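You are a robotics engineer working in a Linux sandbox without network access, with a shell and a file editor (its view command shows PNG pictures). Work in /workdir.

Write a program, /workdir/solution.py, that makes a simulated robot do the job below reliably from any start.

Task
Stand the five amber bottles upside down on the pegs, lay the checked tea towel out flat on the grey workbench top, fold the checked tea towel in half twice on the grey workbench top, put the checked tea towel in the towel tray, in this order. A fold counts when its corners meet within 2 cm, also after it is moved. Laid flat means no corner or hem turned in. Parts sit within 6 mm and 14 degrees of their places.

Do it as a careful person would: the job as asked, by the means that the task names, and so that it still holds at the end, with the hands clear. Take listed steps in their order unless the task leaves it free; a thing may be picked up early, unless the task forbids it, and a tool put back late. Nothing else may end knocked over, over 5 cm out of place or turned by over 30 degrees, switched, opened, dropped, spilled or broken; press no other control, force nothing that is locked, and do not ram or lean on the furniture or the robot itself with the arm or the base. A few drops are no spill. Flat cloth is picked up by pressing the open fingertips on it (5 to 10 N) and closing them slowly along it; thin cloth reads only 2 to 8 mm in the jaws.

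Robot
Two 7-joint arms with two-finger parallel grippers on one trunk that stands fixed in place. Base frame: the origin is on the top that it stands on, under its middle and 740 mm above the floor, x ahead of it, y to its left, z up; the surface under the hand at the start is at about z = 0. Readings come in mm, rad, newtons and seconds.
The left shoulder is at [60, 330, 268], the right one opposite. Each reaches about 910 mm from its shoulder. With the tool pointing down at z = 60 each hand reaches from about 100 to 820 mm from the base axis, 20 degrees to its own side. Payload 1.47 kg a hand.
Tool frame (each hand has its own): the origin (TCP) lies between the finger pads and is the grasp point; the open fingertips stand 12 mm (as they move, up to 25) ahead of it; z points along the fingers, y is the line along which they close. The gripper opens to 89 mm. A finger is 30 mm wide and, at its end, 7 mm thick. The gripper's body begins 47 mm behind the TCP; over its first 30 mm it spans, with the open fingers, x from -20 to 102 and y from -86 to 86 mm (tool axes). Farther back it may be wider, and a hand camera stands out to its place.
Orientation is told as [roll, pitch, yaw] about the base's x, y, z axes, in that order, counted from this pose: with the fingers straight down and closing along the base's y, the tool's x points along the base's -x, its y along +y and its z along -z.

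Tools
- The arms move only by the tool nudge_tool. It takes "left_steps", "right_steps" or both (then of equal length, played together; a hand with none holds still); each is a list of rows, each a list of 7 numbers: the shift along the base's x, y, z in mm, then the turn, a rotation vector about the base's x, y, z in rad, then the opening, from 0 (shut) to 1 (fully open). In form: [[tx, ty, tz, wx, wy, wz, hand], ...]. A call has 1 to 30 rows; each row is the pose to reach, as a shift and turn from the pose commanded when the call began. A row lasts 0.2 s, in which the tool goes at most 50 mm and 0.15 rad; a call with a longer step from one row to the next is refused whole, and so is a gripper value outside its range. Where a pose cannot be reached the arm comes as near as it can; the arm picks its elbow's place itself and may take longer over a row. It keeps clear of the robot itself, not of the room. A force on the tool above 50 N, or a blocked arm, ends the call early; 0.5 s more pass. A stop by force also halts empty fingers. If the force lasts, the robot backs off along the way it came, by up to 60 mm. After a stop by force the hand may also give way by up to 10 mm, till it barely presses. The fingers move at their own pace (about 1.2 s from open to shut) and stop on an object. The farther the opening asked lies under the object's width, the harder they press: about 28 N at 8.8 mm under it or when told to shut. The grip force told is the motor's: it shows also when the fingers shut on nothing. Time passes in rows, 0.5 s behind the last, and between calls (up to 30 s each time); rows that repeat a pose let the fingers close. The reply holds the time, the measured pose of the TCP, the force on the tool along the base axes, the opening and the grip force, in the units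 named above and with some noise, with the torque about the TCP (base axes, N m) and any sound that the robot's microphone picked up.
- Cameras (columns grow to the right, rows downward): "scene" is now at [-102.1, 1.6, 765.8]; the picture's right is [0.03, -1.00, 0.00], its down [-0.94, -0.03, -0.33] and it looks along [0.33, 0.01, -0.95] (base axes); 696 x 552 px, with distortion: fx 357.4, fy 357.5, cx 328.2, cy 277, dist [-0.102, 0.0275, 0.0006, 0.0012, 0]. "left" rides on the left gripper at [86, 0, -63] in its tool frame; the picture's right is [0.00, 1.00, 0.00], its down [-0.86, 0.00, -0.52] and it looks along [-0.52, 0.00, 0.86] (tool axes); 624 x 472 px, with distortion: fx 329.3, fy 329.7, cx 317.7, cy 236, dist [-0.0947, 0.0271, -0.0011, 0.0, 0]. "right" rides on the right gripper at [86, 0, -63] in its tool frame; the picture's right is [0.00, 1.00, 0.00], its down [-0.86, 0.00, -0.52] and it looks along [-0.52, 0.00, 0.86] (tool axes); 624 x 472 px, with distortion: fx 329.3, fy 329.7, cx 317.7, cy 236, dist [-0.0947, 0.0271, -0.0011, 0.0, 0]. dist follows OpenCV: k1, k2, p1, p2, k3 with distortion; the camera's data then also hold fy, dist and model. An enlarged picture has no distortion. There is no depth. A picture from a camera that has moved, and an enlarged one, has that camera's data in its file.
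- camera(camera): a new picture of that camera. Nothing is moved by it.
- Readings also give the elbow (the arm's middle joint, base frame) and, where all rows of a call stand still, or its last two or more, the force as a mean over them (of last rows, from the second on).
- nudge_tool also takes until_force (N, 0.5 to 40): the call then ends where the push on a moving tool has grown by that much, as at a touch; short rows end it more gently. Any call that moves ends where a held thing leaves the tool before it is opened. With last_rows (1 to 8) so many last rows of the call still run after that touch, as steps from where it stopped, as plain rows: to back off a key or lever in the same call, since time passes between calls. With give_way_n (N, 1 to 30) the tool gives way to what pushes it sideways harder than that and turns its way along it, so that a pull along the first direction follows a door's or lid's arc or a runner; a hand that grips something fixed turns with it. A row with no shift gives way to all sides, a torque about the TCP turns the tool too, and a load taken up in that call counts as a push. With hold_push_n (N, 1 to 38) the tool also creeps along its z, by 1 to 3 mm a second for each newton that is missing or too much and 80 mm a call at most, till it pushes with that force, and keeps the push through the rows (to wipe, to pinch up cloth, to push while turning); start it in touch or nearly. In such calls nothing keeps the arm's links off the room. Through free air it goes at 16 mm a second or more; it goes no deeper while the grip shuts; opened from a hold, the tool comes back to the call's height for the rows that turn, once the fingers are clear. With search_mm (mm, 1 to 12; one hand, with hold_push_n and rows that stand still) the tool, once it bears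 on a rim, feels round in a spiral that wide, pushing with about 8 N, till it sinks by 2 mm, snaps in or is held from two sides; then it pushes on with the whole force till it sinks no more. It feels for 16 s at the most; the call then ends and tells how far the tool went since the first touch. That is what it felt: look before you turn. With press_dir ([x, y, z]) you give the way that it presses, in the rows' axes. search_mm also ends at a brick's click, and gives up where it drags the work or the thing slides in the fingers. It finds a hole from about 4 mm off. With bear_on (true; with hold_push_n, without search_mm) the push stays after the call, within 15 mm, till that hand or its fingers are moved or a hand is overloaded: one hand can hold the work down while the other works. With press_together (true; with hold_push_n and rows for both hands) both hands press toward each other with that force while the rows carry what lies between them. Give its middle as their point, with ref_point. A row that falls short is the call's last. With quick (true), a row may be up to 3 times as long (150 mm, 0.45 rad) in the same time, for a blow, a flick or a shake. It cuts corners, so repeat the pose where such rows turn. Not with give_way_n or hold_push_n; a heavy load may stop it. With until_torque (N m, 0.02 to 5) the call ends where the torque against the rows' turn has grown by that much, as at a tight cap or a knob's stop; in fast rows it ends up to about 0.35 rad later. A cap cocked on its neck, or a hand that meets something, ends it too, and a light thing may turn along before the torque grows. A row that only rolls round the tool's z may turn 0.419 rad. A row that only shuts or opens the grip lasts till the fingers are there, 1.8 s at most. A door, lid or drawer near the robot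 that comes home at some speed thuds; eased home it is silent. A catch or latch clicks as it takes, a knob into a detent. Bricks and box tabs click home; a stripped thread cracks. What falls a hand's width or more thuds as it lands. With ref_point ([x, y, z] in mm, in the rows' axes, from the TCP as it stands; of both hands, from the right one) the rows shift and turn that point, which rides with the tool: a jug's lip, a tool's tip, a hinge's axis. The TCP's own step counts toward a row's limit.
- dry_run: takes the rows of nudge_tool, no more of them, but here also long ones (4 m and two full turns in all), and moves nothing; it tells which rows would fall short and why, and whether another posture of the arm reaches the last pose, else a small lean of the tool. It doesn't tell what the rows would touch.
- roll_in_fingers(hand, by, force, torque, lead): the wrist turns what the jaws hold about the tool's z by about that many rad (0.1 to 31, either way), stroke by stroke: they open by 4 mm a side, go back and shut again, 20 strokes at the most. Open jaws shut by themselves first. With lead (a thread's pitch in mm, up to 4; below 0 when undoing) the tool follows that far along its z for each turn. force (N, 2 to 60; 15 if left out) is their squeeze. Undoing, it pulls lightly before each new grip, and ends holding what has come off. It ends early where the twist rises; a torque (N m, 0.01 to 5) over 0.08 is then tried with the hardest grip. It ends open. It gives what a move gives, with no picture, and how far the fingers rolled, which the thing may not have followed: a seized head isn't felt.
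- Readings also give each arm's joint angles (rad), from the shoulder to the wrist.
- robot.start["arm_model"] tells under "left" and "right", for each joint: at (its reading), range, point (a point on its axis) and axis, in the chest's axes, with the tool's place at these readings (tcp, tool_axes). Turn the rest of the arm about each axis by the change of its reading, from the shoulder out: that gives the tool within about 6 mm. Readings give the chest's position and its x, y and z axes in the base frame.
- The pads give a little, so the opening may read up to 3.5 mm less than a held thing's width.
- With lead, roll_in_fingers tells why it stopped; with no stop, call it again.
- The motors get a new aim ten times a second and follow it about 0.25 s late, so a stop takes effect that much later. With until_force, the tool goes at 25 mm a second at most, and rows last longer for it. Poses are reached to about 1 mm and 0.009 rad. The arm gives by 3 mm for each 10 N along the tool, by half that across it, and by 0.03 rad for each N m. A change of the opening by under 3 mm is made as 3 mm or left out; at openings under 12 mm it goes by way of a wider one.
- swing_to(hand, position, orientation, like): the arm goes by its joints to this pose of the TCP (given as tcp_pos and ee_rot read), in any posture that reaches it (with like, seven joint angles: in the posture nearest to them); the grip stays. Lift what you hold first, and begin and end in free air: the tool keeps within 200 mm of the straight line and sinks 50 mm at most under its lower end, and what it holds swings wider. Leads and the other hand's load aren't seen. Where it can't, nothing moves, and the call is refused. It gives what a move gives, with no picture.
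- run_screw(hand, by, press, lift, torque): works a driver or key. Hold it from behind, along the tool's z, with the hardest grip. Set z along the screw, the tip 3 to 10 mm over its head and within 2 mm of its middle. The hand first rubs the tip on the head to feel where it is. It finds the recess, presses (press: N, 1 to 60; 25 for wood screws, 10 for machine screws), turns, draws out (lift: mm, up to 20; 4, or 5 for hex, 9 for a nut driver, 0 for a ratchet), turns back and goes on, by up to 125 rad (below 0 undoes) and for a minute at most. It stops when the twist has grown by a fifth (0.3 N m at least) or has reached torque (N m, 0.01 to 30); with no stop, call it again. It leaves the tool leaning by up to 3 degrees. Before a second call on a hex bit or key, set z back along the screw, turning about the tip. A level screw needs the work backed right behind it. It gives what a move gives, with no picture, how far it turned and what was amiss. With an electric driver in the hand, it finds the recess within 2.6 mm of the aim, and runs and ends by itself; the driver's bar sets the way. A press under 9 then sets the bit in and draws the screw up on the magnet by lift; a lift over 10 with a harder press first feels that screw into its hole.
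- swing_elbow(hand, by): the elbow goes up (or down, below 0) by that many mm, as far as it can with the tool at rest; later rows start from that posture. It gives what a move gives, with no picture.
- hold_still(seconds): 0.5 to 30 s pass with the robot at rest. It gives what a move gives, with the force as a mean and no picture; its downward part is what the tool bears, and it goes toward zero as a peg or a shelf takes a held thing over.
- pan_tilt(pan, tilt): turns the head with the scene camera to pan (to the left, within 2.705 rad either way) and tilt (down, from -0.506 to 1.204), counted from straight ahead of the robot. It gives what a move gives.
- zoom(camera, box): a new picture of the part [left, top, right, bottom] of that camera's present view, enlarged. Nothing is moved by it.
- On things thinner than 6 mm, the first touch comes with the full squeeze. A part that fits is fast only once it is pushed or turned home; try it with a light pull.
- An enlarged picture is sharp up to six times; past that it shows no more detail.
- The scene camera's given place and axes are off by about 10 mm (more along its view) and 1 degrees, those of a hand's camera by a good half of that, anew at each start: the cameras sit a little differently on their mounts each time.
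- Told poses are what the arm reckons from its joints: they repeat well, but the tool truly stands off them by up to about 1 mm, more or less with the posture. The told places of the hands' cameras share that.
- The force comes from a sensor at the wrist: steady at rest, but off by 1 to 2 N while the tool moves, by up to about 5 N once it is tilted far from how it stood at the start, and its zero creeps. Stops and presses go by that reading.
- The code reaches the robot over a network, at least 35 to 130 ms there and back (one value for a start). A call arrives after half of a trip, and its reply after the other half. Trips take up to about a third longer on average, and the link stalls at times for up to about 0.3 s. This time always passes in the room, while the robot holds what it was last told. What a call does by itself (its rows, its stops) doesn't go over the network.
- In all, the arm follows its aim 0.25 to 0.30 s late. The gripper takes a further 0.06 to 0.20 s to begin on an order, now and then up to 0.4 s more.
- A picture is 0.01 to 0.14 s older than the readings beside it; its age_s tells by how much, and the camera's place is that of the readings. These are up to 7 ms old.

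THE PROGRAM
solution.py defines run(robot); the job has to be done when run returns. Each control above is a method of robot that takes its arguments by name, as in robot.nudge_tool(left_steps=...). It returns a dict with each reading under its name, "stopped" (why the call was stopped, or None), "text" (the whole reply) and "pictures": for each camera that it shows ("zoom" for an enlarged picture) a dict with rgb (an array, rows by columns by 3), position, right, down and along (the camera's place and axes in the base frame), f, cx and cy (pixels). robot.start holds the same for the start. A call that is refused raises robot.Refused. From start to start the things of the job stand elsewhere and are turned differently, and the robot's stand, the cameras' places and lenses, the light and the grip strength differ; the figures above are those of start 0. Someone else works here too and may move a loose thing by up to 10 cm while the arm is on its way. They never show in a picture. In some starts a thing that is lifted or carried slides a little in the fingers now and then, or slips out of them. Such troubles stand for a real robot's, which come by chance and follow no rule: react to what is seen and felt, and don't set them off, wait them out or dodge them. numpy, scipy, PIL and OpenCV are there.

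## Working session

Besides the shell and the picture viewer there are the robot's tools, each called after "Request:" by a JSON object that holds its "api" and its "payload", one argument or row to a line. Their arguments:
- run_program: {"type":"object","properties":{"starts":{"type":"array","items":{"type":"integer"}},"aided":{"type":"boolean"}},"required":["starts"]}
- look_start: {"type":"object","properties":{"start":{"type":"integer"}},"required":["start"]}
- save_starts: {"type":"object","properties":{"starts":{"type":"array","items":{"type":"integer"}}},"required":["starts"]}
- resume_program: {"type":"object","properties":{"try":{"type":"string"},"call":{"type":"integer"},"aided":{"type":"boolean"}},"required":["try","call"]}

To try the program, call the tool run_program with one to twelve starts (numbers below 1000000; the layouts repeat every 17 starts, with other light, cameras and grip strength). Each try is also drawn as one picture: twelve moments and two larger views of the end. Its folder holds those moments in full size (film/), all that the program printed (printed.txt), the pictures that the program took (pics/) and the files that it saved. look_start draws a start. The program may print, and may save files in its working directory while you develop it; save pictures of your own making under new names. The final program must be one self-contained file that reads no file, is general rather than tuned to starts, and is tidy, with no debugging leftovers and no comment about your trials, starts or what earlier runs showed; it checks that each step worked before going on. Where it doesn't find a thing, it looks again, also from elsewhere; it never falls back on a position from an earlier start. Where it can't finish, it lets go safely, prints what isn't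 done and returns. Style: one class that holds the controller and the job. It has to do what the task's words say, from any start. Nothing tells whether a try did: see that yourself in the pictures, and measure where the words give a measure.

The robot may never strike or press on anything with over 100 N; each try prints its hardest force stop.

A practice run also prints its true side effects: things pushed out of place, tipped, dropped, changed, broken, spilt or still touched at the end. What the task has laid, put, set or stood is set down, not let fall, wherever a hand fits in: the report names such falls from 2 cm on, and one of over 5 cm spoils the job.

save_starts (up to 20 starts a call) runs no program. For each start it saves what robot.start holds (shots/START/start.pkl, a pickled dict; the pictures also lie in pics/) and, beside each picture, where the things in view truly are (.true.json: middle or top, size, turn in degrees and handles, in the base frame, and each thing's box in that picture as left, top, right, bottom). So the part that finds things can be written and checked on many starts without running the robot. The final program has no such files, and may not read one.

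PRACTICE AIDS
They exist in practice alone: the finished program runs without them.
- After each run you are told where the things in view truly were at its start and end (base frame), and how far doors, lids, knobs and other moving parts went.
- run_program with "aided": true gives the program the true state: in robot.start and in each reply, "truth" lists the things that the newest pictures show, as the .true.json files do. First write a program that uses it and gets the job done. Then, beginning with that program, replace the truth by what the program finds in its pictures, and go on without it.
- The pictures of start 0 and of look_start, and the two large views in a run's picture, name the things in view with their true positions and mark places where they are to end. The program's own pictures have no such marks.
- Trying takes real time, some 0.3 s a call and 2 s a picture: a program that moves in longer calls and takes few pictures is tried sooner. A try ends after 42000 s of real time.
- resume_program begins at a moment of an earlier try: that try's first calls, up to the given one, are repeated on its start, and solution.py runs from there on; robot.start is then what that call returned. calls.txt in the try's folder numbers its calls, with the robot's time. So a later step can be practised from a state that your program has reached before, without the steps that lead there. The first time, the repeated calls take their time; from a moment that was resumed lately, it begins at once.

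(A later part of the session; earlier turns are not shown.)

View /tmp/m0.png

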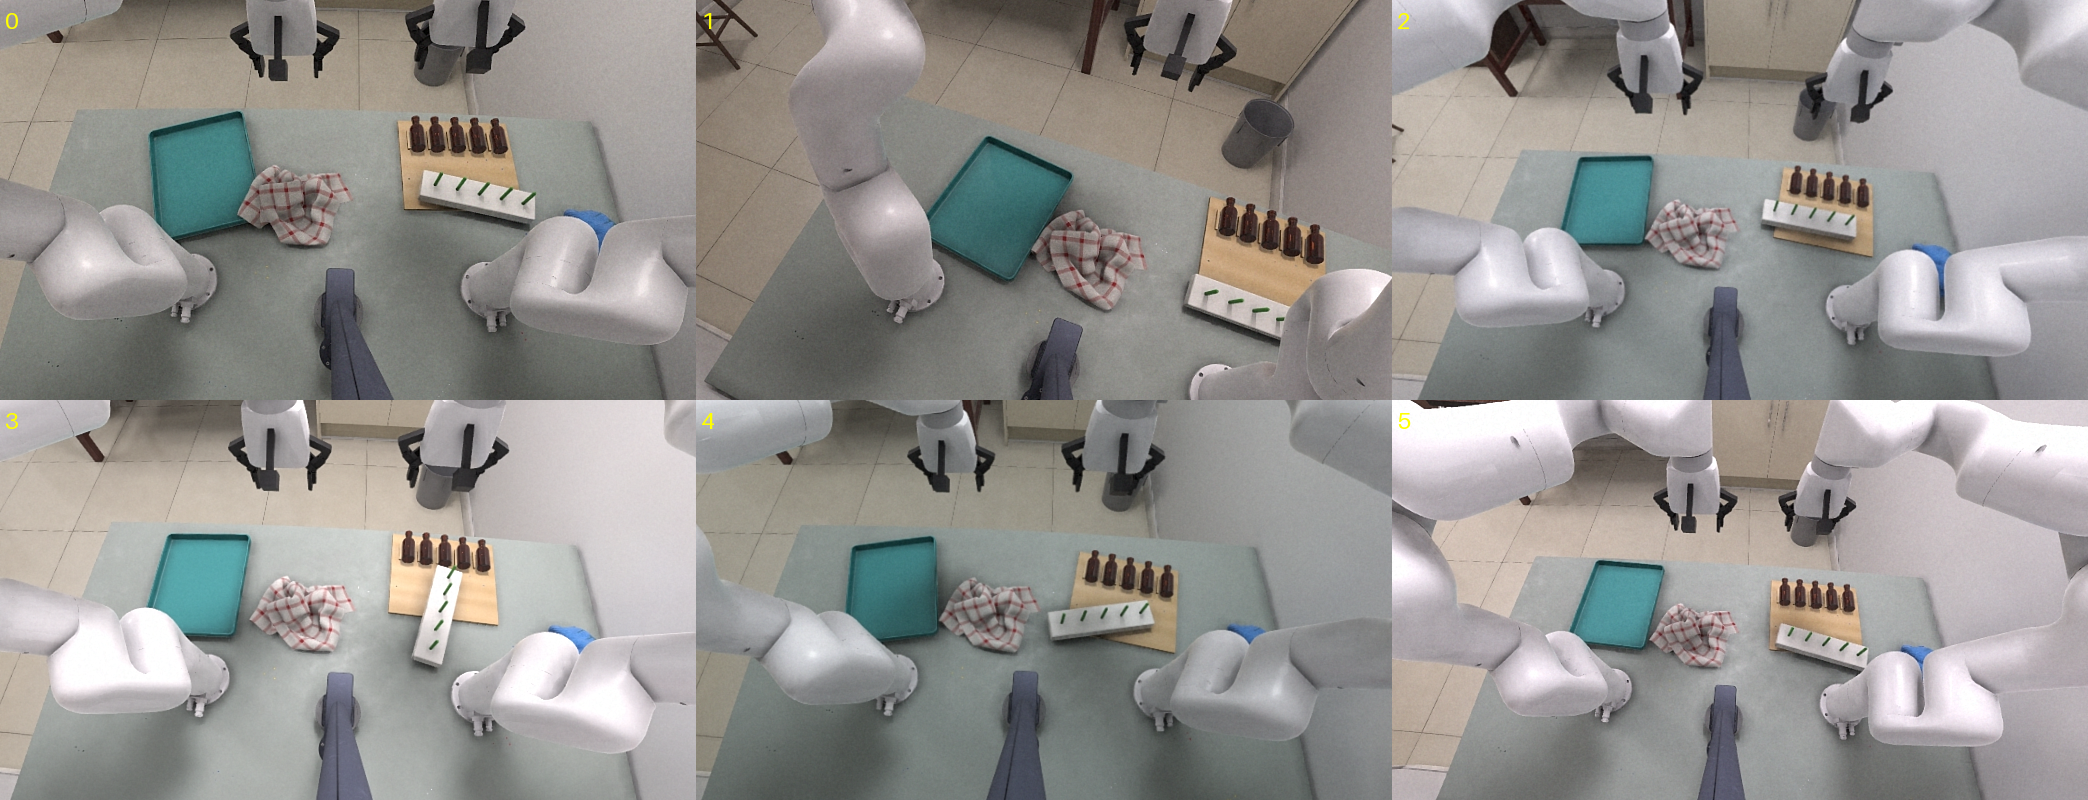

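View /tmp/m1.png

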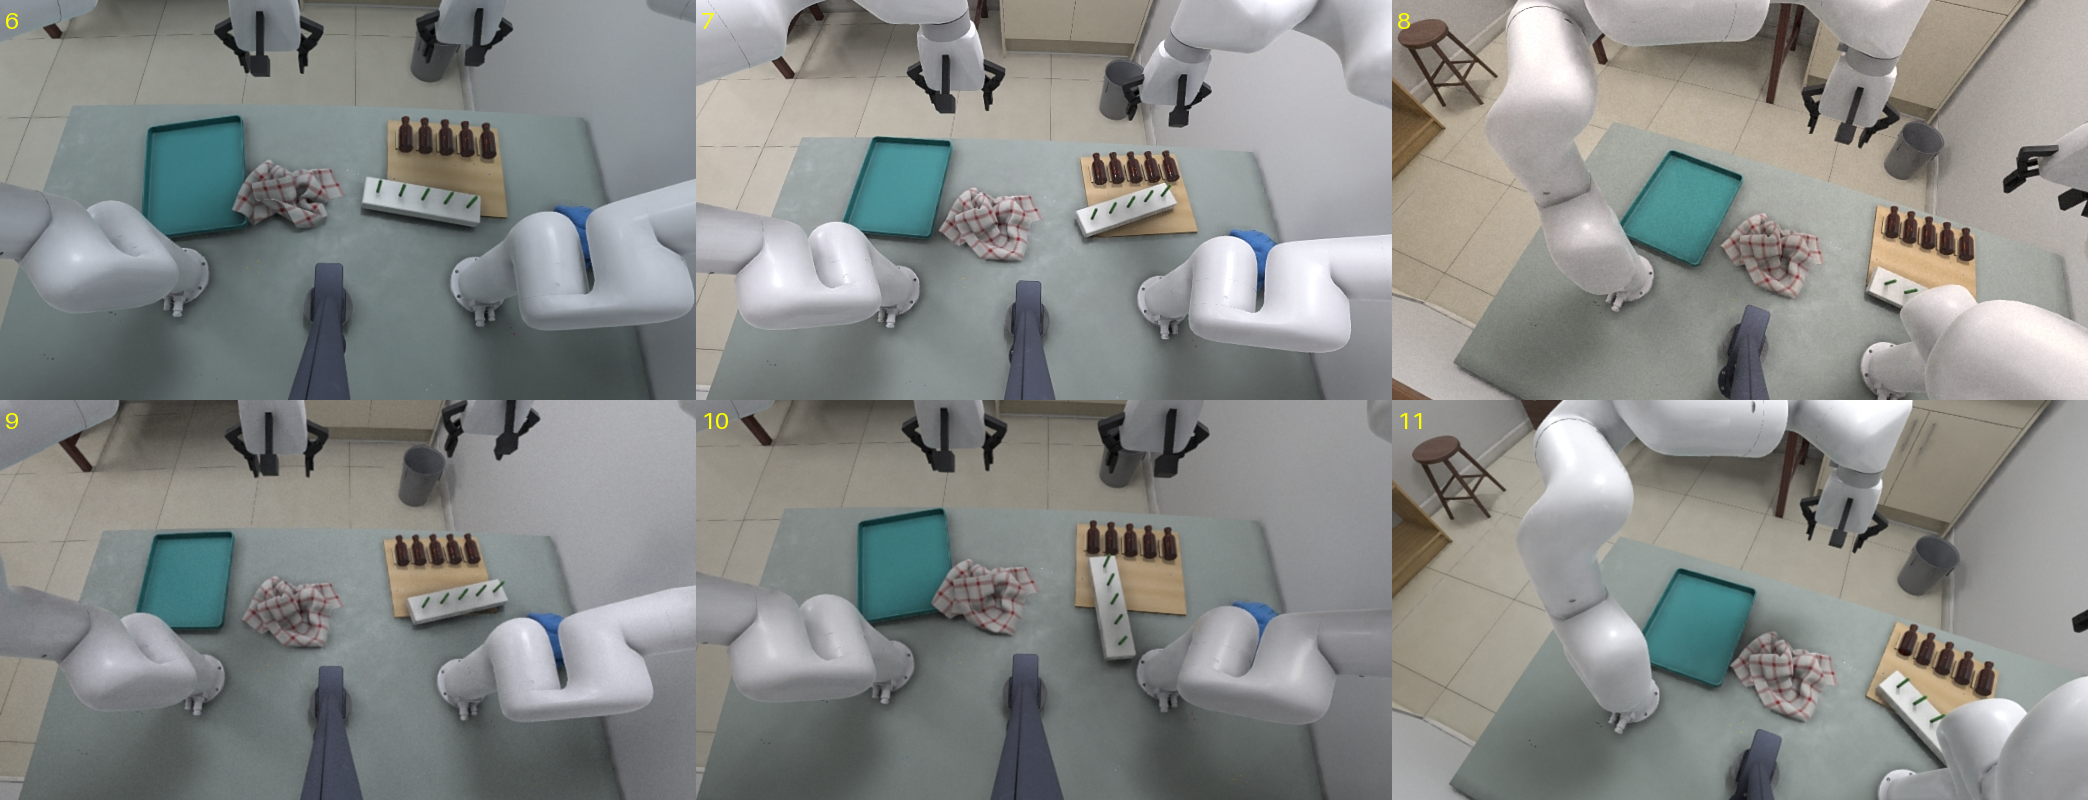

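View /tmp/m2.png

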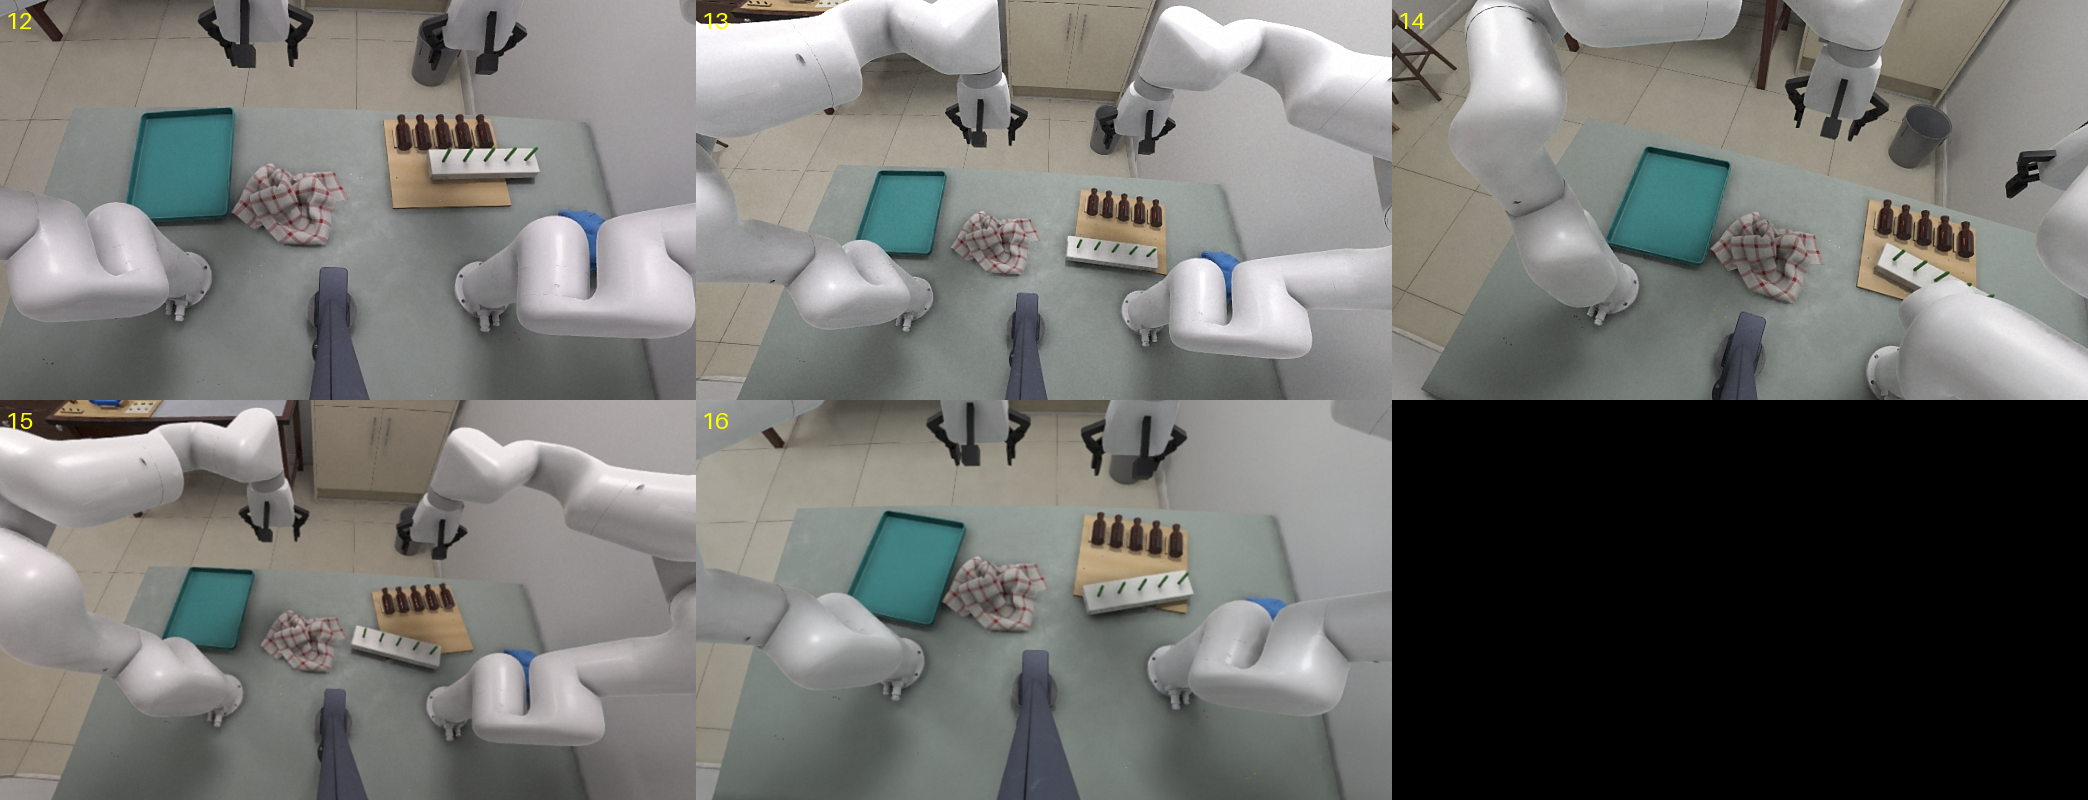

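```bash
cd /workdir; python3 -c "
import json,pickle
for s in range(17):
    print('---',s)
    t=json.load(open(f'shots/{s}/pics/000_scene.true.json'))['things']
    for x in t:
        if x['name']=='amber bottle': print('   b',x['centre'],x['size'],x['yaw'],x['tilt'],end=';')
        else: print(' ',x['name'],{k:v for k,v in x.items() if k not in('name','box','corners')})
"; python3 -c "import numpy,scipy,cv2,PIL;print(numpy.__version__,scipy.__version__,cv2.__version__,PIL.__version__)"; python3 -c "import matplotlib"; python3 -c "import mujoco"; python3 -c "import skimage"; which gcc
```

```text
--- 0
  draining rack {'centre': [277.0, -320.0, 52.0], 'size': [270.0, 70.0, 85.0], 'yaw': -101.0, 'tilt': 0, 'foot_top_z': [9.0, 94.0]}
   b [452.0, -396.0, 27.0] [36.0, 36.0, 92.0] 91.0 90;   b [451.0, -341.0, 27.0] [36.0, 36.0, 92.0] 91.0 90;   b [450.0, -289.0, 27.0] [36.0, 36.0, 92.0] 91.0 90;   b [449.0, -237.0, 27.0] [36.0, 36.0, 92.0] 91.0 90;   b [448.0, -188.0, 27.0] [36.0, 36.0, 92.0] 91.0 90;  checked tea towel {'centre': [263.0, 110.0, 23.0], 'top_z': 80.0, 'own_corners': [[270.0, -31.0, 1.0], [325.0, 90.0, 2.0], [213.0, 196.0, 16.0], [191.0, 89.0, 1.0]], 'lies_open': 0.26}
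  grey workbench top {'top': [123.0, 28.0, 0.0], 'size': [1420.0, 810.0], 'yaw': 90.0}
  towel tray {'top': [328.0, 337.0, 4.0], 'size': [242.0, 302.0], 'yaw': 106.0}
  rinsing board {'centre': [376.0, -292.0, 8.0], 'size': [290.0, 254.0, 16.0], 'yaw': 91.0, 'tilt': 0, 'foot_top_z': [0.0, 16.0]}
  towel tray {'centre': [328.0, 337.0, 13.0], 'size': [250.0, 310.0, 25.0], 'yaw': 106.0, 'tilt': 0, 'foot_top_z': [0.0, 25.0]}
--- 1
  draining rack {'centre': [242.0, -357.0, 49.0], 'size': [270.0, 70.0, 85.0], 'yaw': -90.0, 'tilt': 12, 'foot_top_z': [-1.0, 98.0]}
   b [464.0, -487.0, 27.0] [36.0, 36.0, 92.0] 91.0 90;   b [462.0, -432.0, 27.0] [36.0, 36.0, 92.0] 91.0 90;   b [461.0, -380.0, 27.0] [36.0, 36.0, 92.0] 91.0 90;   b [460.0, -328.0, 27.0] [36.0, 36.0, 92.0] 91.0 90;   b [459.0, -279.0, 27.0] [36.0, 36.0, 92.0] 91.0 90;  checked tea towel {'centre': [263.0, 8.0, 21.0], 'top_z': 81.0, 'own_corners': [[270.0, -131.0, 1.0], [324.0, -11.0, 2.0], [210.0, 95.0, 1.0], [187.0, -40.0, 6.0]], 'lies_open': 0.25}
  grey workbench top {'top': [123.0, -72.0, 0.0], 'size': [1420.0, 810.0], 'yaw': 90.0}
  towel tray {'top': [302.0, 237.0, 4.0], 'size': [242.0, 302.0], 'yaw': 82.0}
  painted t-shirt {'centre': [160.0, -656.0, 32.0], 'top_z': 111.0, 'own_corners': [[239.0, -652.0, 1.0], [167.0, -660.0, 1.0], [111.0, -558.0, 1.0], [215.0, -733.0, 1.0]], 'lies_open': 0.21, 'neck': [76.0, -634.0, 5.0]}
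--- 2
  draining rack {'centre': [308.0, -229.0, 52.0], 'size': [270.0, 70.0, 85.0], 'yaw': -98.0, 'tilt': 0, 'foot_top_z': [9.0, 94.0]}
   b [415.0, -406.0, 27.0] [36.0, 36.0, 92.0] 82.0 90;   b [423.0, -351.0, 27.0] [36.0, 36.0, 92.0] 82.0 90;   b [431.0, -300.0, 27.0] [36.0, 36.0, 92.0] 82.0 90;   b [438.0, -248.0, 27.0] [36.0, 36.0, 92.0] 82.0 90;   b [445.0, -200.0, 27.0] [36.0, 36.0, 92.0] 82.0 90;  checked tea towel {'centre': [261.0, 110.0, 19.0], 'top_z': 79.0, 'own_corners': [[270.0, -32.0, 1.0], [325.0, 89.0, 2.0], [211.0, 198.0, 1.0], [190.0, 63.0, 1.0]], 'lies_open': 0.27}
  grey workbench top {'top': [123.0, 28.0, 0.0], 'size': [1420.0, 810.0], 'yaw': 90.0}
  towel tray {'top': [348.0, 373.0, 4.0], 'size': [242.0, 302.0], 'yaw': 94.0}
  rinsing board {'centre': [357.0, -290.0, 8.0], 'size': [290.0, 254.0, 16.0], 'yaw': 82.0, 'tilt': 0, 'foot_top_z': [0.0, 16.0]}
  towel tray {'centre': [348.0, 373.0, 13.0], 'size': [250.0, 310.0, 25.0], 'yaw': 94.0, 'tilt': 0, 'foot_top_z': [0.0, 25.0]}
--- 3
  draining rack {'centre': [264.0, -240.0, 52.0], 'size': [270.0, 70.0, 85.0], 'yaw': 164.0, 'tilt': 0, 'foot_top_z': [9.0, 94.0]}
   b [453.0, -377.0, 27.0] [36.0, 36.0, 92.0] 87.0 90;   b [456.0, -322.0, 27.0] [36.0, 36.0, 92.0] 87.0 90;   b [459.0, -270.0, 27.0] [36.0, 36.0, 92.0] 87.0 90;   b [462.0, -218.0, 27.0] [36.0, 36.0, 92.0] 87.0 90;   b [465.0, -169.0, 27.0] [36.0, 36.0, 92.0] 87.0 90;  checked tea towel {'centre': [261.0, 110.0, 19.0], 'top_z': 79.0, 'own_corners': [[270.0, -32.0, 1.0], [325.0, 89.0, 2.0], [210.0, 199.0, 1.0], [190.0, 66.0, 1.0]], 'lies_open': 0.27}
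  grey workbench top {'top': [123.0, 28.0, 0.0], 'size': [1420.0, 810.0], 'yaw': 90.0}
  towel tray {'top': [324.0, 399.0, 4.0], 'size': [242.0, 302.0], 'yaw': 91.0}
  rinsing board {'centre': [385.0, -267.0, 8.0], 'size': [290.0, 254.0, 16.0], 'yaw': 87.0, 'tilt': 0, 'foot_top_z': [0.0, 16.0]}
  towel tray {'centre': [324.0, 399.0, 13.0], 'size': [250.0, 310.0, 25.0], 'yaw': 91.0, 'tilt': 0, 'foot_top_z': [0.0, 25.0]}
--- 4
  draining rack {'centre': [242.0, -185.0, 52.0], 'size': [270.0, 70.0, 85.0], 'yaw': -79.0, 'tilt': 0, 'foot_top_z': [9.0, 94.0]}
   b [372.0, -376.0, 27.0] [36.0, 36.0, 92.0] 81.0 90;   b [381.0, -322.0, 27.0] [36.0, 36.0, 92.0] 81.0 90;   b [389.0, -270.0, 27.0] [36.0, 36.0, 92.0] 81.0 90;   b [398.0, -219.0, 27.0] [36.0, 36.0, 92.0] 81.0 90;   b [405.0, -171.0, 27.0] [36.0, 36.0, 92.0] 81.0 90;  checked tea towel {'centre': [261.0, 110.0, 19.0], 'top_z': 79.0, 'own_corners': [[270.0, -32.0, 1.0], [325.0, 89.0, 2.0], [211.0, 198.0, 1.0], [188.0, 65.0, 2.0]], 'lies_open': 0.27}
  grey workbench top {'top': [123.0, 28.0, 0.0], 'size': [1420.0, 810.0], 'yaw': 90.0}
  towel tray {'top': [313.0, 382.0, 4.0], 'size': [242.0, 302.0], 'yaw': 101.0}
  towel tray {'centre': [313.0, 382.0, 13.0], 'size': [250.0, 310.0, 25.0], 'yaw': 101.0, 'tilt': 0, 'foot_top_z': [0.0, 25.0]}
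  rinsing board {'centre': [316.0, -260.0, 8.0], 'size': [290.0, 254.0, 16.0], 'yaw': 81.0, 'tilt': 0, 'foot_top_z': [0.0, 16.0]}
--- 5
  draining rack {'centre': [228.0, -278.0, 52.0], 'size': [270.0, 70.0, 85.0], 'yaw': 76.0, 'tilt': 0, 'foot_top_z': [9.0, 94.0]}
   b [409.0, -381.0, 27.0] [36.0, 36.0, 92.0] 88.0 90;   b [411.0, -326.0, 27.0] [36.0, 36.0, 92.0] 88.0 90;   b [413.0, -274.0, 27.0] [36.0, 36.0, 92.0] 88.0 90;   b [414.0, -222.0, 27.0] [36.0, 36.0, 92.0] 88.0 90;   b [416.0, -173.0, 27.0] [36.0, 36.0, 92.0] 88.0 90;  checked tea towel {'centre': [261.0, 110.0, 19.0], 'top_z': 79.0, 'own_corners': [[270.0, -32.0, 1.0], [325.0, 89.0, 2.0], [210.0, 199.0, 1.0], [190.0, 66.0, 1.0]], 'lies_open': 0.27}
  grey workbench top {'top': [123.0, 28.0, 0.0], 'size': [1420.0, 810.0], 'yaw': 90.0}
  towel tray {'top': [348.0, 367.0, 4.0], 'size': [242.0, 302.0], 'yaw': 87.0}
  rinsing board {'centre': [339.0, -273.0, 8.0], 'size': [290.0, 254.0, 16.0], 'yaw': 88.0, 'tilt': 0, 'foot_top_z': [0.0, 16.0]}
  towel tray {'centre': [348.0, 367.0, 13.0], 'size': [250.0, 310.0, 25.0], 'yaw': 87.0, 'tilt': 0, 'foot_top_z': [0.0, 25.0]}
--- 6
  draining rack {'centre': [248.0, -208.0, 52.0], 'size': [270.0, 70.0, 85.0], 'yaw': 81.0, 'tilt': 0, 'foot_top_z': [9.0, 94.0]}
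   b [425.0, -388.0, 27.0] [36.0, 36.0, 92.0] 88.0 90;   b [427.0, -333.0, 27.0] [36.0, 36.0, 92.0] 88.0 90;   b [429.0, -281.0, 27.0] [36.0, 36.0, 92.0] 88.0 90;   b [431.0, -229.0, 27.0] [36.0, 36.0, 92.0] 88.0 90;   b [433.0, -180.0, 27.0] [36.0, 36.0, 92.0] 88.0 90;  checked tea towel {'centre': [265.0, 106.0, 23.0], 'top_z': 80.0, 'own_corners': [[269.0, -32.0, 1.0], [325.0, 91.0, 2.0], [207.0, 201.0, 16.0], [185.0, 74.0, 1.0]], 'lies_open': 0.22}
  grey workbench top {'top': [123.0, 28.0, 0.0], 'size': [1420.0, 810.0], 'yaw': 90.0}
  towel tray {'top': [311.0, 337.0, 4.0], 'size': [242.0, 302.0], 'yaw': 99.0}
  rinsing board {'centre': [355.0, -279.0, 8.0], 'size': [290.0, 254.0, 16.0], 'yaw': 88.0, 'tilt': 0, 'foot_top_z': [0.0, 16.0]}
  towel tray {'centre': [311.0, 337.0, 13.0], 'size': [250.0, 310.0, 25.0], 'yaw': 99.0, 'tilt': 0, 'foot_top_z': [0.0, 25.0]}
--- 7
  draining rack {'centre': [299.0, -253.0, 52.0], 'size': [270.0, 70.0, 85.0], 'yaw': 112.0, 'tilt': 0, 'foot_top_z': [9.0, 94.0]}
   b [445.0, -392.0, 27.0] [36.0, 36.0, 92.0] 96.0 90;   b [440.0, -337.0, 27.0] [36.0, 36.0, 92.0] 96.0 90;   b [435.0, -285.0, 27.0] [36.0, 36.0, 92.0] 96.0 90;   b [430.0, -233.0, 27.0] [36.0, 36.0, 92.0] 96.0 90;   b [425.0, -185.0, 27.0] [36.0, 36.0, 92.0] 96.0 90;  checked tea towel {'centre': [261.0, 110.0, 19.0], 'top_z': 79.0, 'own_corners': [[270.0, -32.0, 1.0], [325.0, 89.0, 2.0], [210.0, 199.0, 1.0], [190.0, 66.0, 1.0]], 'lies_open': 0.27}
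  grey workbench top {'top': [123.0, 28.0, 0.0], 'size': [1420.0, 810.0], 'yaw': 90.0}
  towel tray {'top': [360.0, 373.0, 4.0], 'size': [242.0, 302.0], 'yaw': 87.0}
  rinsing board {'centre': [361.0, -294.0, 8.0], 'size': [290.0, 254.0, 16.0], 'yaw': 96.0, 'tilt': 0, 'foot_top_z': [0.0, 16.0]}
  towel tray {'centre': [360.0, 373.0, 13.0], 'size': [250.0, 310.0, 25.0], 'yaw': 87.0, 'tilt': 0, 'foot_top_z': [0.0, 25.0]}
--- 8
  draining rack {'centre': [240.0, -384.0, 50.0], 'size': [270.0, 70.0, 85.0], 'yaw': -96.0, 'tilt': 11, 'foot_top_z': [-1.0, 102.0]}
   b [453.0, -493.0, 27.0] [36.0, 36.0, 92.0] 91.0 90;   b [452.0, -438.0, 27.0] [36.0, 36.0, 92.0] 91.0 90;   b [451.0, -386.0, 27.0] [36.0, 36.0, 92.0] 91.0 90;   b [450.0, -334.0, 27.0] [36.0, 36.0, 92.0] 91.0 90;   b [449.0, -285.0, 27.0] [36.0, 36.0, 92.0] 91.0 90;  checked tea towel {'centre': [261.0, 10.0, 19.0], 'top_z': 79.0, 'own_corners': [[270.0, -132.0, 1.0], [325.0, -11.0, 2.0], [210.0, 99.0, 1.0], [189.0, -33.0, 1.0]], 'lies_open': 0.27}
  grey workbench top {'top': [123.0, -72.0, 0.0], 'size': [1420.0, 810.0], 'yaw': 90.0}
  towel tray {'top': [307.0, 286.0, 4.0], 'size': [242.0, 302.0], 'yaw': 85.0}
  rinsing board {'centre': [377.0, -389.0, 8.0], 'size': [290.0, 254.0, 16.0], 'yaw': 91.0, 'tilt': 0, 'foot_top_z': [0.0, 16.0]}
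--- 9
  draining rack {'centre': [281.0, -339.0, 52.0], 'size': [270.0, 70.0, 85.0], 'yaw': 104.0, 'tilt': 0, 'foot_top_z': [9.0, 94.0]}
   b [456.0, -404.0, 27.0] [36.0, 36.0, 92.0] 94.0 90;   b [452.0, -349.0, 27.0] [36.0, 36.0, 92.0] 94.0 90;   b [448.0, -297.0, 27.0] [36.0, 36.0, 92.0] 94.0 90;   b [444.0, -245.0, 27.0] [36.0, 36.0, 92.0] 94.0 90;   b [441.0, -196.0, 27.0] [36.0, 36.0, 92.0] 94.0 90;  checked tea towel {'centre': [261.0, 110.0, 19.0], 'top_z': 79.0, 'own_corners': [[270.0, -32.0, 1.0], [325.0, 89.0, 2.0], [210.0, 199.0, 1.0], [190.0, 66.0, 1.0]], 'lies_open': 0.27}
  grey workbench top {'top': [123.0, 28.0, 0.0], 'size': [1420.0, 810.0], 'yaw': 90.0}
  towel tray {'top': [347.0, 418.0, 4.0], 'size': [242.0, 302.0], 'yaw': 92.0}
  rinsing board {'centre': [374.0, -304.0, 8.0], 'size': [290.0, 254.0, 16.0], 'yaw': 94.0, 'tilt': 0, 'foot_top_z': [0.0, 16.0]}
--- 10
  draining rack {'centre': [226.0, -207.0, 52.0], 'size': [270.0, 70.0, 85.0], 'yaw': -173.0, 'tilt': 0, 'foot_top_z': [9.0, 94.0]}
   b [418.0, -381.0, 27.0] [36.0, 36.0, 92.0] 87.0 90;   b [421.0, -326.0, 27.0] [36.0, 36.0, 92.0] 87.0 90;   b [423.0, -274.0, 27.0] [36.0, 36.0, 92.0] 87.0 90;   b [426.0, -222.0, 27.0] [36.0, 36.0, 92.0] 87.0 90;   b [428.0, -173.0, 27.0] [36.0, 36.0, 92.0] 87.0 90;  checked tea towel {'centre': [263.0, 109.0, 22.0], 'top_z': 79.0, 'own_corners': [[271.0, -31.0, 1.0], [325.0, 91.0, 2.0], [214.0, 199.0, 14.0], [201.0, 62.0, 1.0]], 'lies_open': 0.26}
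  grey workbench top {'top': [123.0, 28.0, 0.0], 'size': [1420.0, 810.0], 'yaw': 90.0}
  towel tray {'top': [340.0, 331.0, 4.0], 'size': [242.0, 302.0], 'yaw': 102.0}
  rinsing board {'centre': [349.0, -272.0, 8.0], 'size': [290.0, 254.0, 16.0], 'yaw': 87.0, 'tilt': 0, 'foot_top_z': [0.0, 16.0]}
  towel tray {'centre': [340.0, 331.0, 13.0], 'size': [250.0, 310.0, 25.0], 'yaw': 102.0, 'tilt': 0, 'foot_top_z': [0.0, 25.0]}
--- 11
  draining rack {'centre': [240.0, -349.0, 52.0], 'size': [270.0, 70.0, 85.0], 'yaw': 56.0, 'tilt': 0, 'foot_top_z': [9.0, 94.0]}
   b [411.0, -487.0, 27.0] [36.0, 36.0, 92.0] 78.0 90;   b [422.0, -433.0, 27.0] [36.0, 36.0, 92.0] 78.0 90;   b [432.0, -382.0, 27.0] [36.0, 36.0, 92.0] 78.0 90;   b [443.0, -332.0, 27.0] [36.0, 36.0, 92.0] 78.0 90;   b [453.0, -284.0, 27.0] [36.0, 36.0, 92.0] 78.0 90;  checked tea towel {'centre': [261.0, 10.0, 19.0], 'top_z': 80.0, 'own_corners': [[270.0, -132.0, 1.0], [325.0, -11.0, 2.0], [210.0, 98.0, 1.0], [189.0, -33.0, 1.0]], 'lies_open': 0.27}
  grey workbench top {'top': [123.0, -72.0, 0.0], 'size': [1420.0, 810.0], 'yaw': 90.0}
  towel tray {'top': [309.0, 267.0, 4.0], 'size': [242.0, 302.0], 'yaw': 91.0}
  rinsing board {'centre': [360.0, -369.0, 8.0], 'size': [290.0, 254.0, 16.0], 'yaw': 78.0, 'tilt': 0, 'foot_top_z': [0.0, 16.0]}
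  painted t-shirt {'centre': [160.0, -656.0, 32.0], 'top_z': 111.0, 'own_corners': [[239.0, -652.0, 1.0], [167.0, -660.0, 1.0], [111.0, -558.0, 1.0], [215.0, -733.0, 1.0]], 'lies_open': 0.21, 'neck': [76.0, -634.0, 5.0]}
  towel tray {'centre': [309.0, 267.0, 13.0], 'size': [250.0, 310.0, 25.0], 'yaw': 91.0, 'tilt': 0, 'foot_top_z': [0.0, 25.0]}
--- 12
  draining rack {'centre': [369.0, -359.0, 52.0], 'size': [270.0, 70.0, 85.0], 'yaw': -86.0, 'tilt': 0, 'foot_top_z': [9.0, 94.0]}
   b [464.0, -373.0, 27.0] [36.0, 36.0, 92.0] 94.0 90;   b [460.0, -318.0, 27.0] [36.0, 36.0, 92.0] 94.0 90;   b [457.0, -266.0, 27.0] [36.0, 36.0, 92.0] 94.0 90;   b [453.0, -214.0, 27.0] [36.0, 36.0, 92.0] 94.0 90;   b [450.0, -165.0, 27.0] [36.0, 36.0, 92.0] 94.0 90;  checked tea towel {'centre': [261.0, 110.0, 19.0], 'top_z': 79.0, 'own_corners': [[270.0, -32.0, 1.0], [325.0, 89.0, 2.0], [210.0, 199.0, 1.0], [190.0, 66.0, 1.0]], 'lies_open': 0.27}
  grey workbench top {'top': [123.0, 28.0, 0.0], 'size': [1420.0, 810.0], 'yaw': 90.0}
  towel tray {'top': [354.0, 383.0, 4.0], 'size': [242.0, 302.0], 'yaw': 95.0}
  rinsing board {'centre': [383.0, -272.0, 8.0], 'size': [290.0, 254.0, 16.0], 'yaw': 94.0, 'tilt': 0, 'foot_top_z': [0.0, 16.0]}
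  towel tray {'centre': [354.0, 383.0, 13.0], 'size': [250.0, 310.0, 25.0], 'yaw': 95.0, 'tilt': 0, 'foot_top_z': [0.0, 25.0]}
--- 13
  draining rack {'centre': [227.0, -244.0, 52.0], 'size': [270.0, 70.0, 85.0], 'yaw': -95.0, 'tilt': 0, 'foot_top_z': [9.0, 94.0]}
   b [378.0, -404.0, 27.0] [36.0, 36.0, 92.0] 82.0 90;   b [386.0, -350.0, 27.0] [36.0, 36.0, 92.0] 82.0 90;   b [393.0, -298.0, 27.0] [36.0, 36.0, 92.0] 82.0 90;   b [401.0, -247.0, 27.0] [36.0, 36.0, 92.0] 82.0 90;   b [407.0, -198.0, 27.0] [36.0, 36.0, 92.0] 82.0 90;  checked tea towel {'centre': [261.0, 110.0, 19.0], 'top_z': 79.0, 'own_corners': [[270.0, -32.0, 1.0], [325.0, 89.0, 2.0], [210.0, 199.0, 1.0], [190.0, 66.0, 1.0]], 'lies_open': 0.27}
  grey workbench top {'top': [123.0, 28.0, 0.0], 'size': [1420.0, 810.0], 'yaw': 90.0}
  towel tray {'top': [345.0, 426.0, 4.0], 'size': [242.0, 302.0], 'yaw': 91.0}
  rinsing board {'centre': [320.0, -289.0, 8.0], 'size': [290.0, 254.0, 16.0], 'yaw': 82.0, 'tilt': 0, 'foot_top_z': [0.0, 16.0]}
  towel tray {'centre': [345.0, 426.0, 13.0], 'size': [250.0, 310.0, 25.0], 'yaw': 91.0, 'tilt': 0, 'foot_top_z': [0.0, 25.0]}
--- 14
  draining rack {'centre': [292.0, -387.0, 52.0], 'size': [270.0, 70.0, 85.0], 'yaw': -103.0, 'tilt': 0, 'foot_top_z': [9.0, 94.0]}
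   b [437.0, -467.0, 27.0] [36.0, 36.0, 92.0] 90.0 90;   b [437.0, -413.0, 27.0] [36.0, 36.0, 92.0] 90.0 90;   b [437.0, -361.0, 27.0] [36.0, 36.0, 92.0] 90.0 90;   b [437.0, -309.0, 27.0] [36.0, 36.0, 92.0] 90.0 90;   b [437.0, -259.0, 27.0] [36.0, 36.0, 92.0] 90.0 90;  checked tea towel {'centre': [261.0, 10.0, 19.0], 'top_z': 79.0, 'own_corners': [[270.0, -132.0, 1.0], [325.0, -11.0, 2.0], [210.0, 99.0, 1.0], [189.0, -33.0, 1.0]], 'lies_open': 0.27}
  grey workbench top {'top': [123.0, -72.0, 0.0], 'size': [1420.0, 810.0], 'yaw': 90.0}
  towel tray {'top': [318.0, 278.0, 4.0], 'size': [242.0, 302.0], 'yaw': 94.0}
  rinsing board {'centre': [363.0, -362.0, 8.0], 'size': [290.0, 254.0, 16.0], 'yaw': 90.0, 'tilt': 0, 'foot_top_z': [0.0, 16.0]}
  painted t-shirt {'centre': [160.0, -656.0, 32.0], 'top_z': 111.0, 'own_corners': [[239.0, -652.0, 1.0], [167.0, -660.0, 1.0], [111.0, -558.0, 1.0], [215.0, -733.0, 1.0]], 'lies_open': 0.21, 'neck': [76.0, -634.0, 5.0]}
  towel tray {'centre': [318.0, 278.0, 13.0], 'size': [250.0, 310.0, 25.0], 'yaw': 94.0, 'tilt': 0, 'foot_top_z': [0.0, 25.0]}
--- 15
  draining rack {'centre': [237.0, -182.0, 52.0], 'size': [270.0, 70.0, 85.0], 'yaw': 78.0, 'tilt': 0, 'foot_top_z': [9.0, 94.0]}
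   b [440.0, -367.0, 27.0] [36.0, 36.0, 92.0] 100.0 90;   b [431.0, -313.0, 27.0] [36.0, 36.0, 92.0] 100.0 90;   b [422.0, -261.0, 27.0] [36.0, 36.0, 92.0] 100.0 90;   b [414.0, -210.0, 27.0] [36.0, 36.0, 92.0] 100.0 90;   b [405.0, -162.0, 27.0] [36.0, 36.0, 92.0] 100.0 90;  checked tea towel {'centre': [261.0, 110.0, 19.0], 'top_z': 79.0, 'own_corners': [[270.0, -32.0, 1.0], [325.0, 89.0, 2.0], [210.0, 199.0, 1.0], [190.0, 66.0, 1.0]], 'lies_open': 0.27}
  grey workbench top {'top': [123.0, 28.0, 0.0], 'size': [1420.0, 810.0], 'yaw': 90.0}
  towel tray {'top': [361.0, 438.0, 4.0], 'size': [242.0, 302.0], 'yaw': 88.0}
  rinsing board {'centre': [350.0, -275.0, 8.0], 'size': [290.0, 254.0, 16.0], 'yaw': 100.0, 'tilt': 0, 'foot_top_z': [0.0, 16.0]}
  towel tray {'centre': [361.0, 438.0, 13.0], 'size': [250.0, 310.0, 25.0], 'yaw': 88.0, 'tilt': 0, 'foot_top_z': [0.0, 25.0]}
--- 16
  draining rack {'centre': [256.0, -252.0, 52.0], 'size': [270.0, 70.0, 85.0], 'yaw': 101.0, 'tilt': 0, 'foot_top_z': [9.0, 94.0]}
   b [413.0, -369.0, 27.0] [36.0, 36.0, 92.0] 82.0 90;   b [421.0, -315.0, 27.0] [36.0, 36.0, 92.0] 82.0 90;   b [429.0, -263.0, 27.0] [36.0, 36.0, 92.0] 82.0 90;   b [436.0, -212.0, 27.0] [36.0, 36.0, 92.0] 82.0 90;   b [443.0, -163.0, 27.0] [36.0, 36.0, 92.0] 82.0 90;  checked tea towel {'centre': [261.0, 110.0, 19.0], 'top_z': 79.0, 'own_corners': [[270.0, -32.0, 1.0], [325.0, 89.0, 2.0], [210.0, 199.0, 1.0], [190.0, 66.0, 1.0]], 'lies_open': 0.27}
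  grey workbench top {'top': [123.0, 28.0, 0.0], 'size': [1420.0, 810.0], 'yaw': 90.0}
  towel tray {'top': [328.0, 350.0, 4.0], 'size': [242.0, 302.0], 'yaw': 79.0}
  rinsing board {'centre': [355.0, -254.0, 8.0], 'size': [290.0, 254.0, 16.0], 'yaw': 82.0, 'tilt': 0, 'foot_top_z': [0.0, 16.0]}
  towel tray {'centre': [328.0, 350.0, 13.0], 'size': [250.0, 310.0, 25.0], 'yaw': 79.0, 'tilt': 0, 'foot_top_z': [0.0, 25.0]}
2.3.5 1.16.1 4.12.0 12.3.0Traceback (most recent call last):
  File "<string>", line 1, in <module>
    import matplotlib
ModuleNotFoundError: No module named 'matplotlib'
Traceback (most recent call last):
  File "<string>", line 1, in <module>
    import skimage
ModuleNotFoundError: No module named 'skimage'
which: no gcc in (/usr/local/sbin:/usr/local/bin:/usr/sbin:/usr/bin:/sbin:/bin)
```

```bash
mkdir -p /workdir/dev && cd /workdir && cat > dev/base.py <<'EOF'
import time, pickle
import numpy as np, cv2
from scipy.spatial.transform import Rotation as Rot
DOWN = np.diag([-1.0, 1.0, -1.0])
def ori(yaw=0.0, pitch=0.0, roll=0.0):
    return Rot.from_euler('xyz', [roll, pitch, yaw]).as_matrix() @ DOWN
class B:
    def __init__(s, robot):
        s.r = robot; s.last = robot.start; s.n = 0
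        s.g = {h: min(1.0, s.last[h + '_gripper_width'] / 88.8) for h in ('left', 'right')}
    def pose(s, h):
        return np.array(s.last[h + '_tcp_pos'], float), Rot.from_euler('xyz', s.last[h + '_ee_rot']).as_matrix() @ DOWN
    def note(s, rep):
        if 'left_tcp_pos' in rep: s.last = rep
        return rep
    def move(s, step=40, turn=0.13, tail=0, kw={}, **goals):
        """goals: hand=(p,R,g)"""
        d = {}; n = 1
        for h, (p, R, g) in goals.items():
            p0, R0 = s.pose(h)
            dp = np.zeros(3) if p is None else np.array(p, float) - p0
            w = np.zeros(3) if R is None else Rot.from_matrix(R @ R0.T).as_rotvec()
            if g is not None: s.g[h] = g
            d[h] = dp, w
            n = max(n, int(np.ceil(np.linalg.norm(dp) / step)), int(np.ceil(np.linalg.norm(w) / turn)))
        k = 0
        while k < n:
            m = min(30 - tail, n - k)
            a = {h + '_steps': [[*(dp * min(i + 1, m) / n), *(w * min(i + 1, m) / n), s.g[h]] for i in range(m + (tail if k + m == n else 0))] for h, (dp, w) in d.items()}
            a = {x: [[float(v) for v in r] for r in y] for x, y in a.items()}
            t = time.time()
            rep = s.note(s.r.nudge_tool(**a, **kw)); k += m
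            print('move %d rows t=%.1f real %.1f' % (m, rep['time'], time.time() - t), rep['stopped'], {h: (rep[h + '_tcp_pos'], rep[h + '_ft_force'], rep[h + '_gripper_width']) for h in d}, list(rep.get('pictures', {})))
            if rep['stopped']: break
        return rep
    def keep(s, rep, name):
        s.n += 1
        pickle.dump({k: rep[k] for k in rep}, open('%s.pkl' % name, 'wb'))
    def cam(s, c, name=None):
        t = time.time(); rep = s.note(s.r.camera(camera=c)); 
        if name: s.keep(rep, name)
        return rep['pictures'][c]
    def zoom(s, c, box, name=None):
        rep = s.note(s.r.zoom(camera=c, box=box))
        if name: s.keep(rep, name)
        return rep['pictures']['zoom']
    def towel(s):
        for t in s.last.get('truth', []):
            if 'towel' in t['name'] and 'checked' in t['name']: return t
EOF
cat > dev/e1.py <<'EOF'
def run(robot):
    b = B(robot)
    print(robot.start.get('truth'))
    z = b.zoom('scene', [225, 190, 365, 300], 'z1'); print({k: (v.shape if k == 'rgb' else v) for k, v in z.items()})
    b.zoom('scene', [390, 140, 550, 275], 'z2')
    rep = b.move(left=([300, 110, 200], ori(0, 0.52), 1), right=([400, -290, 220], ori(0, 0.52), 1))
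    print(rep['text']); print(rep.keys())
    b.cam('left', 'l1'); b.cam('right', 'r1')
    print(b.last['text'])
    rep = b.move(left=([330, 150, 250], ori(-1.57, -0.9), 1), right=([350, -150, 200], ori(0, 0), 0.5))
    b.cam('left', 'l2')
    rep = b.move(right=([350, -150, 200], ori(-1.57, 0), 0.5))
    b.cam('left', 'l3')
    print(robot.dry_run(right_steps=[[0, 0, 100, 0, 1.0, 0, 1], [600, 0, 100, 0, 1.0, 0, 1]]))
    print(robot.hold_still(seconds=2)['text'])
EOF
cat dev/base.py dev/e1.py > solution.py
```

```text
(no output)
```

Request:
{"api": "run_program", "payload": {
  "starts": [0],
  "aided": true
}}

```text
start 0: the program ran to its end; ended at 13 s after 11 calls; force stops 0; side effects: none; picture: runs/002_start0/film.png
truly, at the start (base frame, mm): draining rack middle [277.0, -320.0, 52.0], turned -101.0 degrees; amber bottle middle [452.0, -396.0, 27.0], turned 91.0 degrees; amber bottle middle [451.0, -341.0, 27.0], turned 91.0 degrees; amber bottle middle [450.0, -289.0, 27.0], turned 91.0 degrees; amber bottle middle [449.0, -237.0, 27.0], turned 91.0 degrees; amber bottle middle [448.0, -188.0, 27.0], turned 91.0 degrees; checked tea towel middle [263.0, 110.0, 23.0], its own corners [[270.0, -31.0, 1.0], [325.0, 90.0, 2.0], [213.0, 196.0, 16.0], [191.0, 89.0, 1.0]], 26% lying open; grey workbench top top [123.0, 28.0, 0.0], turned 90.0 degrees; towel tray top [328.0, 337.0, 4.0], turned 106.0 degrees; rinsing board middle [376.0, -292.0, 8.0], turned 91.0 degrees; towel tray middle [328.0, 337.0, 13.0], turned 106.0 degrees
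truly, at the end (base frame, mm): draining rack middle [277.0, -320.0, 52.0], turned -101.0 degrees; amber bottle middle [452.0, -396.0, 27.0], turned 91.0 degrees; amber bottle middle [451.0, -341.0, 27.0], turned 91.0 degrees; amber bottle middle [450.0, -289.0, 27.0], turned 91.0 degrees; amber bottle middle [449.0, -237.0, 27.0], turned 91.0 degrees; amber bottle middle [448.0, -188.0, 27.0], turned 91.0 degrees; checked tea towel middle [263.0, 110.0, 23.0], its own corners [[270.0, -31.0, 1.0], [325.0, 90.0, 2.0], [213.0, 196.0, 16.0], [191.0, 89.0, 1.0]], 26% lying open; grey workbench top top [123.0, 28.0, 0.0], turned 90.0 degrees; towel tray top [328.0, 337.0, 4.0], turned 106.0 degrees; rinsing board middle [376.0, -292.0, 8.0], turned 91.0 degrees; towel tray middle [328.0, 337.0, 13.0], turned 106.0 degrees
0.0 rad; no clear posture reaches the last pose from here)', 'truth': [{'name': 'draining rack', 'centre': [277.0, -320.0, 52.0], 'size': [270.0, 70.0, 85.0], 'yaw': -101.0, 'tilt': 0, 'foot_top_z': [9.0, 94.0]}, {'name': 'amber bottle', 'centre': [452.0, -396.0, 27.0], 'size': [36.0, 36.0, 92.0], 'yaw': 91.0, 'tilt': 90, 'foot_top_z': [8.0, 46.0]}, {'name': 'amber bottle', 'centre': [451.0, -341.0, 27.0], 'size': [36.0, 36.0, 92.0], 'yaw': 91.0, 'tilt': 90, 'foot_top_z': [8.0, 46.0]}, {'name': 'amber bottle', 'centre': [450.0, -289.0, 27.0], 'size': [36.0, 36.0, 92.0], 'yaw': 91.0, 'tilt': 90, 'foot_top_z': [8.0, 46.0]}, {'name': 'amber bottle', 'centre': [449.0, -237.0, 27.0], 'size': [36.0, 36.0, 92.0], 'yaw': 91.0, 'tilt': 90, 'foot_top_z': [8.0, 46.0]}, {'name': 'amber bottle', 'centre': [448.0, -188.0, 27.0], 'size': [36.0, 36.0, 92.0], 'yaw': 91.0, 'tilt': 90, 'foot_top_z': [8.0, 46.0]}, {'name': 'checked tea towel', 'centre': [263.0, 110.0, 23.0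], 'corners': [[354.0, 159.0, 11.0], [220.0, 238.0, 9.0], [157.0, 29.0, 10.0], [270.0, -31.0, 1.0]], 'top_z': 80.0, 'own_corners': [[270.0, -31.0, 1.0], [325.0, 90.0, 2.0], [213.0, 196.0, 16.0], [191.0, 89.0, 1.0]], 'lies_open': 0.26}, {'name': 'grey workbench top', 'top': [123.0, 28.0, 0.0], 'size': [1420.0, 810.0], 'yaw': 90.0}, {'name': 'towel tray', 'top': [328.0, 337.0, 4.0], 'size': [242.0, 302.0], 'yaw': 106.0}, {'name': 'rinsing board', 'centre': [376.0, -292.0, 8.0], 'size': [290.0, 254.0, 16.0], 'yaw': 91.0, 'tilt': 0, 'foot_top_z': [0.0, 16.0]}, {'name': 'towel tray', 'centre': [328.0, 337.0, 13.0], 'size': [250.0, 310.0, 25.0], 'yaw': 106.0, 'tilt': 0, 'foot_top_z': [0.0, 25.0]}], 'pictures': {}}
time: 12.6
left_tcp_pos: [325.1, 142.9, 240.8]
left_ee_rot: [-0.218, -0.665, -1.182]
left_ft_force: [0.0, -0.5, -0.7]
left_mean force: [0.0, -0.48, -0.67]
left_ft_torque: [-0.01, 0.0, 0.01]
left_gripper_width: 88.8
left_grip_force: 0.0
left_joint angles: [1.761, -2.016, -1.044, 2.704, -1.138, 1.513, -3.061]
left_elbow: [157.0, 592.0, 166.1]
right_tcp_pos: [350.2, -150.0, 200.2]
right_ee_rot: [0.003, 0.002, -1.568]
right_ft_force: [-0.1, 0.0, -0.1]
right_mean force: [0.05, 0.09, -0.07]
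right_ft_torque: [-0.01, -0.02, -0.01]
right_gripper_width: 44.5
right_grip_force: 0.0
right_joint angles: [1.306, -0.532, -0.684, 2.51, -0.372, 1.086, -0.702]
right_elbow: [61.9, -449.1, 540.7]
chest position: [-0.1, 0.0, 268.1]
chest axes: [[1.0, 0.0, 0.0], [0.0, 1.0, 0.0], [0.0, 0.0, 1.0]]
head pan, tilt: [0.028, 1.239]
```

```bash
cd /workdir; ls -R . | grep -v shots | grep -v '^000_\|^pics$\|start.pkl\|^$' | head -80
```

```text
.:
dev
runs
solution.py
start0
./dev:
base.py
e1.py
./pics:
./runs:
002_start0
./runs/002_start0:
calls.txt
film
film.png
l1.pkl
l2.pkl
l3.pkl
printed.txt
r1.pkl
solution.py
z1.pkl
z2.pkl
./runs/002_start0/film:
00_0s.png
01_0s.png
02_6s.png
03_6s.png
04_6s.png
05_6s.png
06_13s.png
07_13s.png
08_13s.png
09_13s.png
10_13s.png
11_13s.png
./runs/002_start0/pics:
001_zoom.json
001_zoom.png
002_zoom.json
002_zoom.png
004_left.json
004_left.png
005_right.json
005_right.png
008_left.json
008_left.png
010_left.json
010_left.png
0
1
10
11
12
13
14
15
16
2
3
4
5
6
7
8
9
./start0:
./start0/pics:
```

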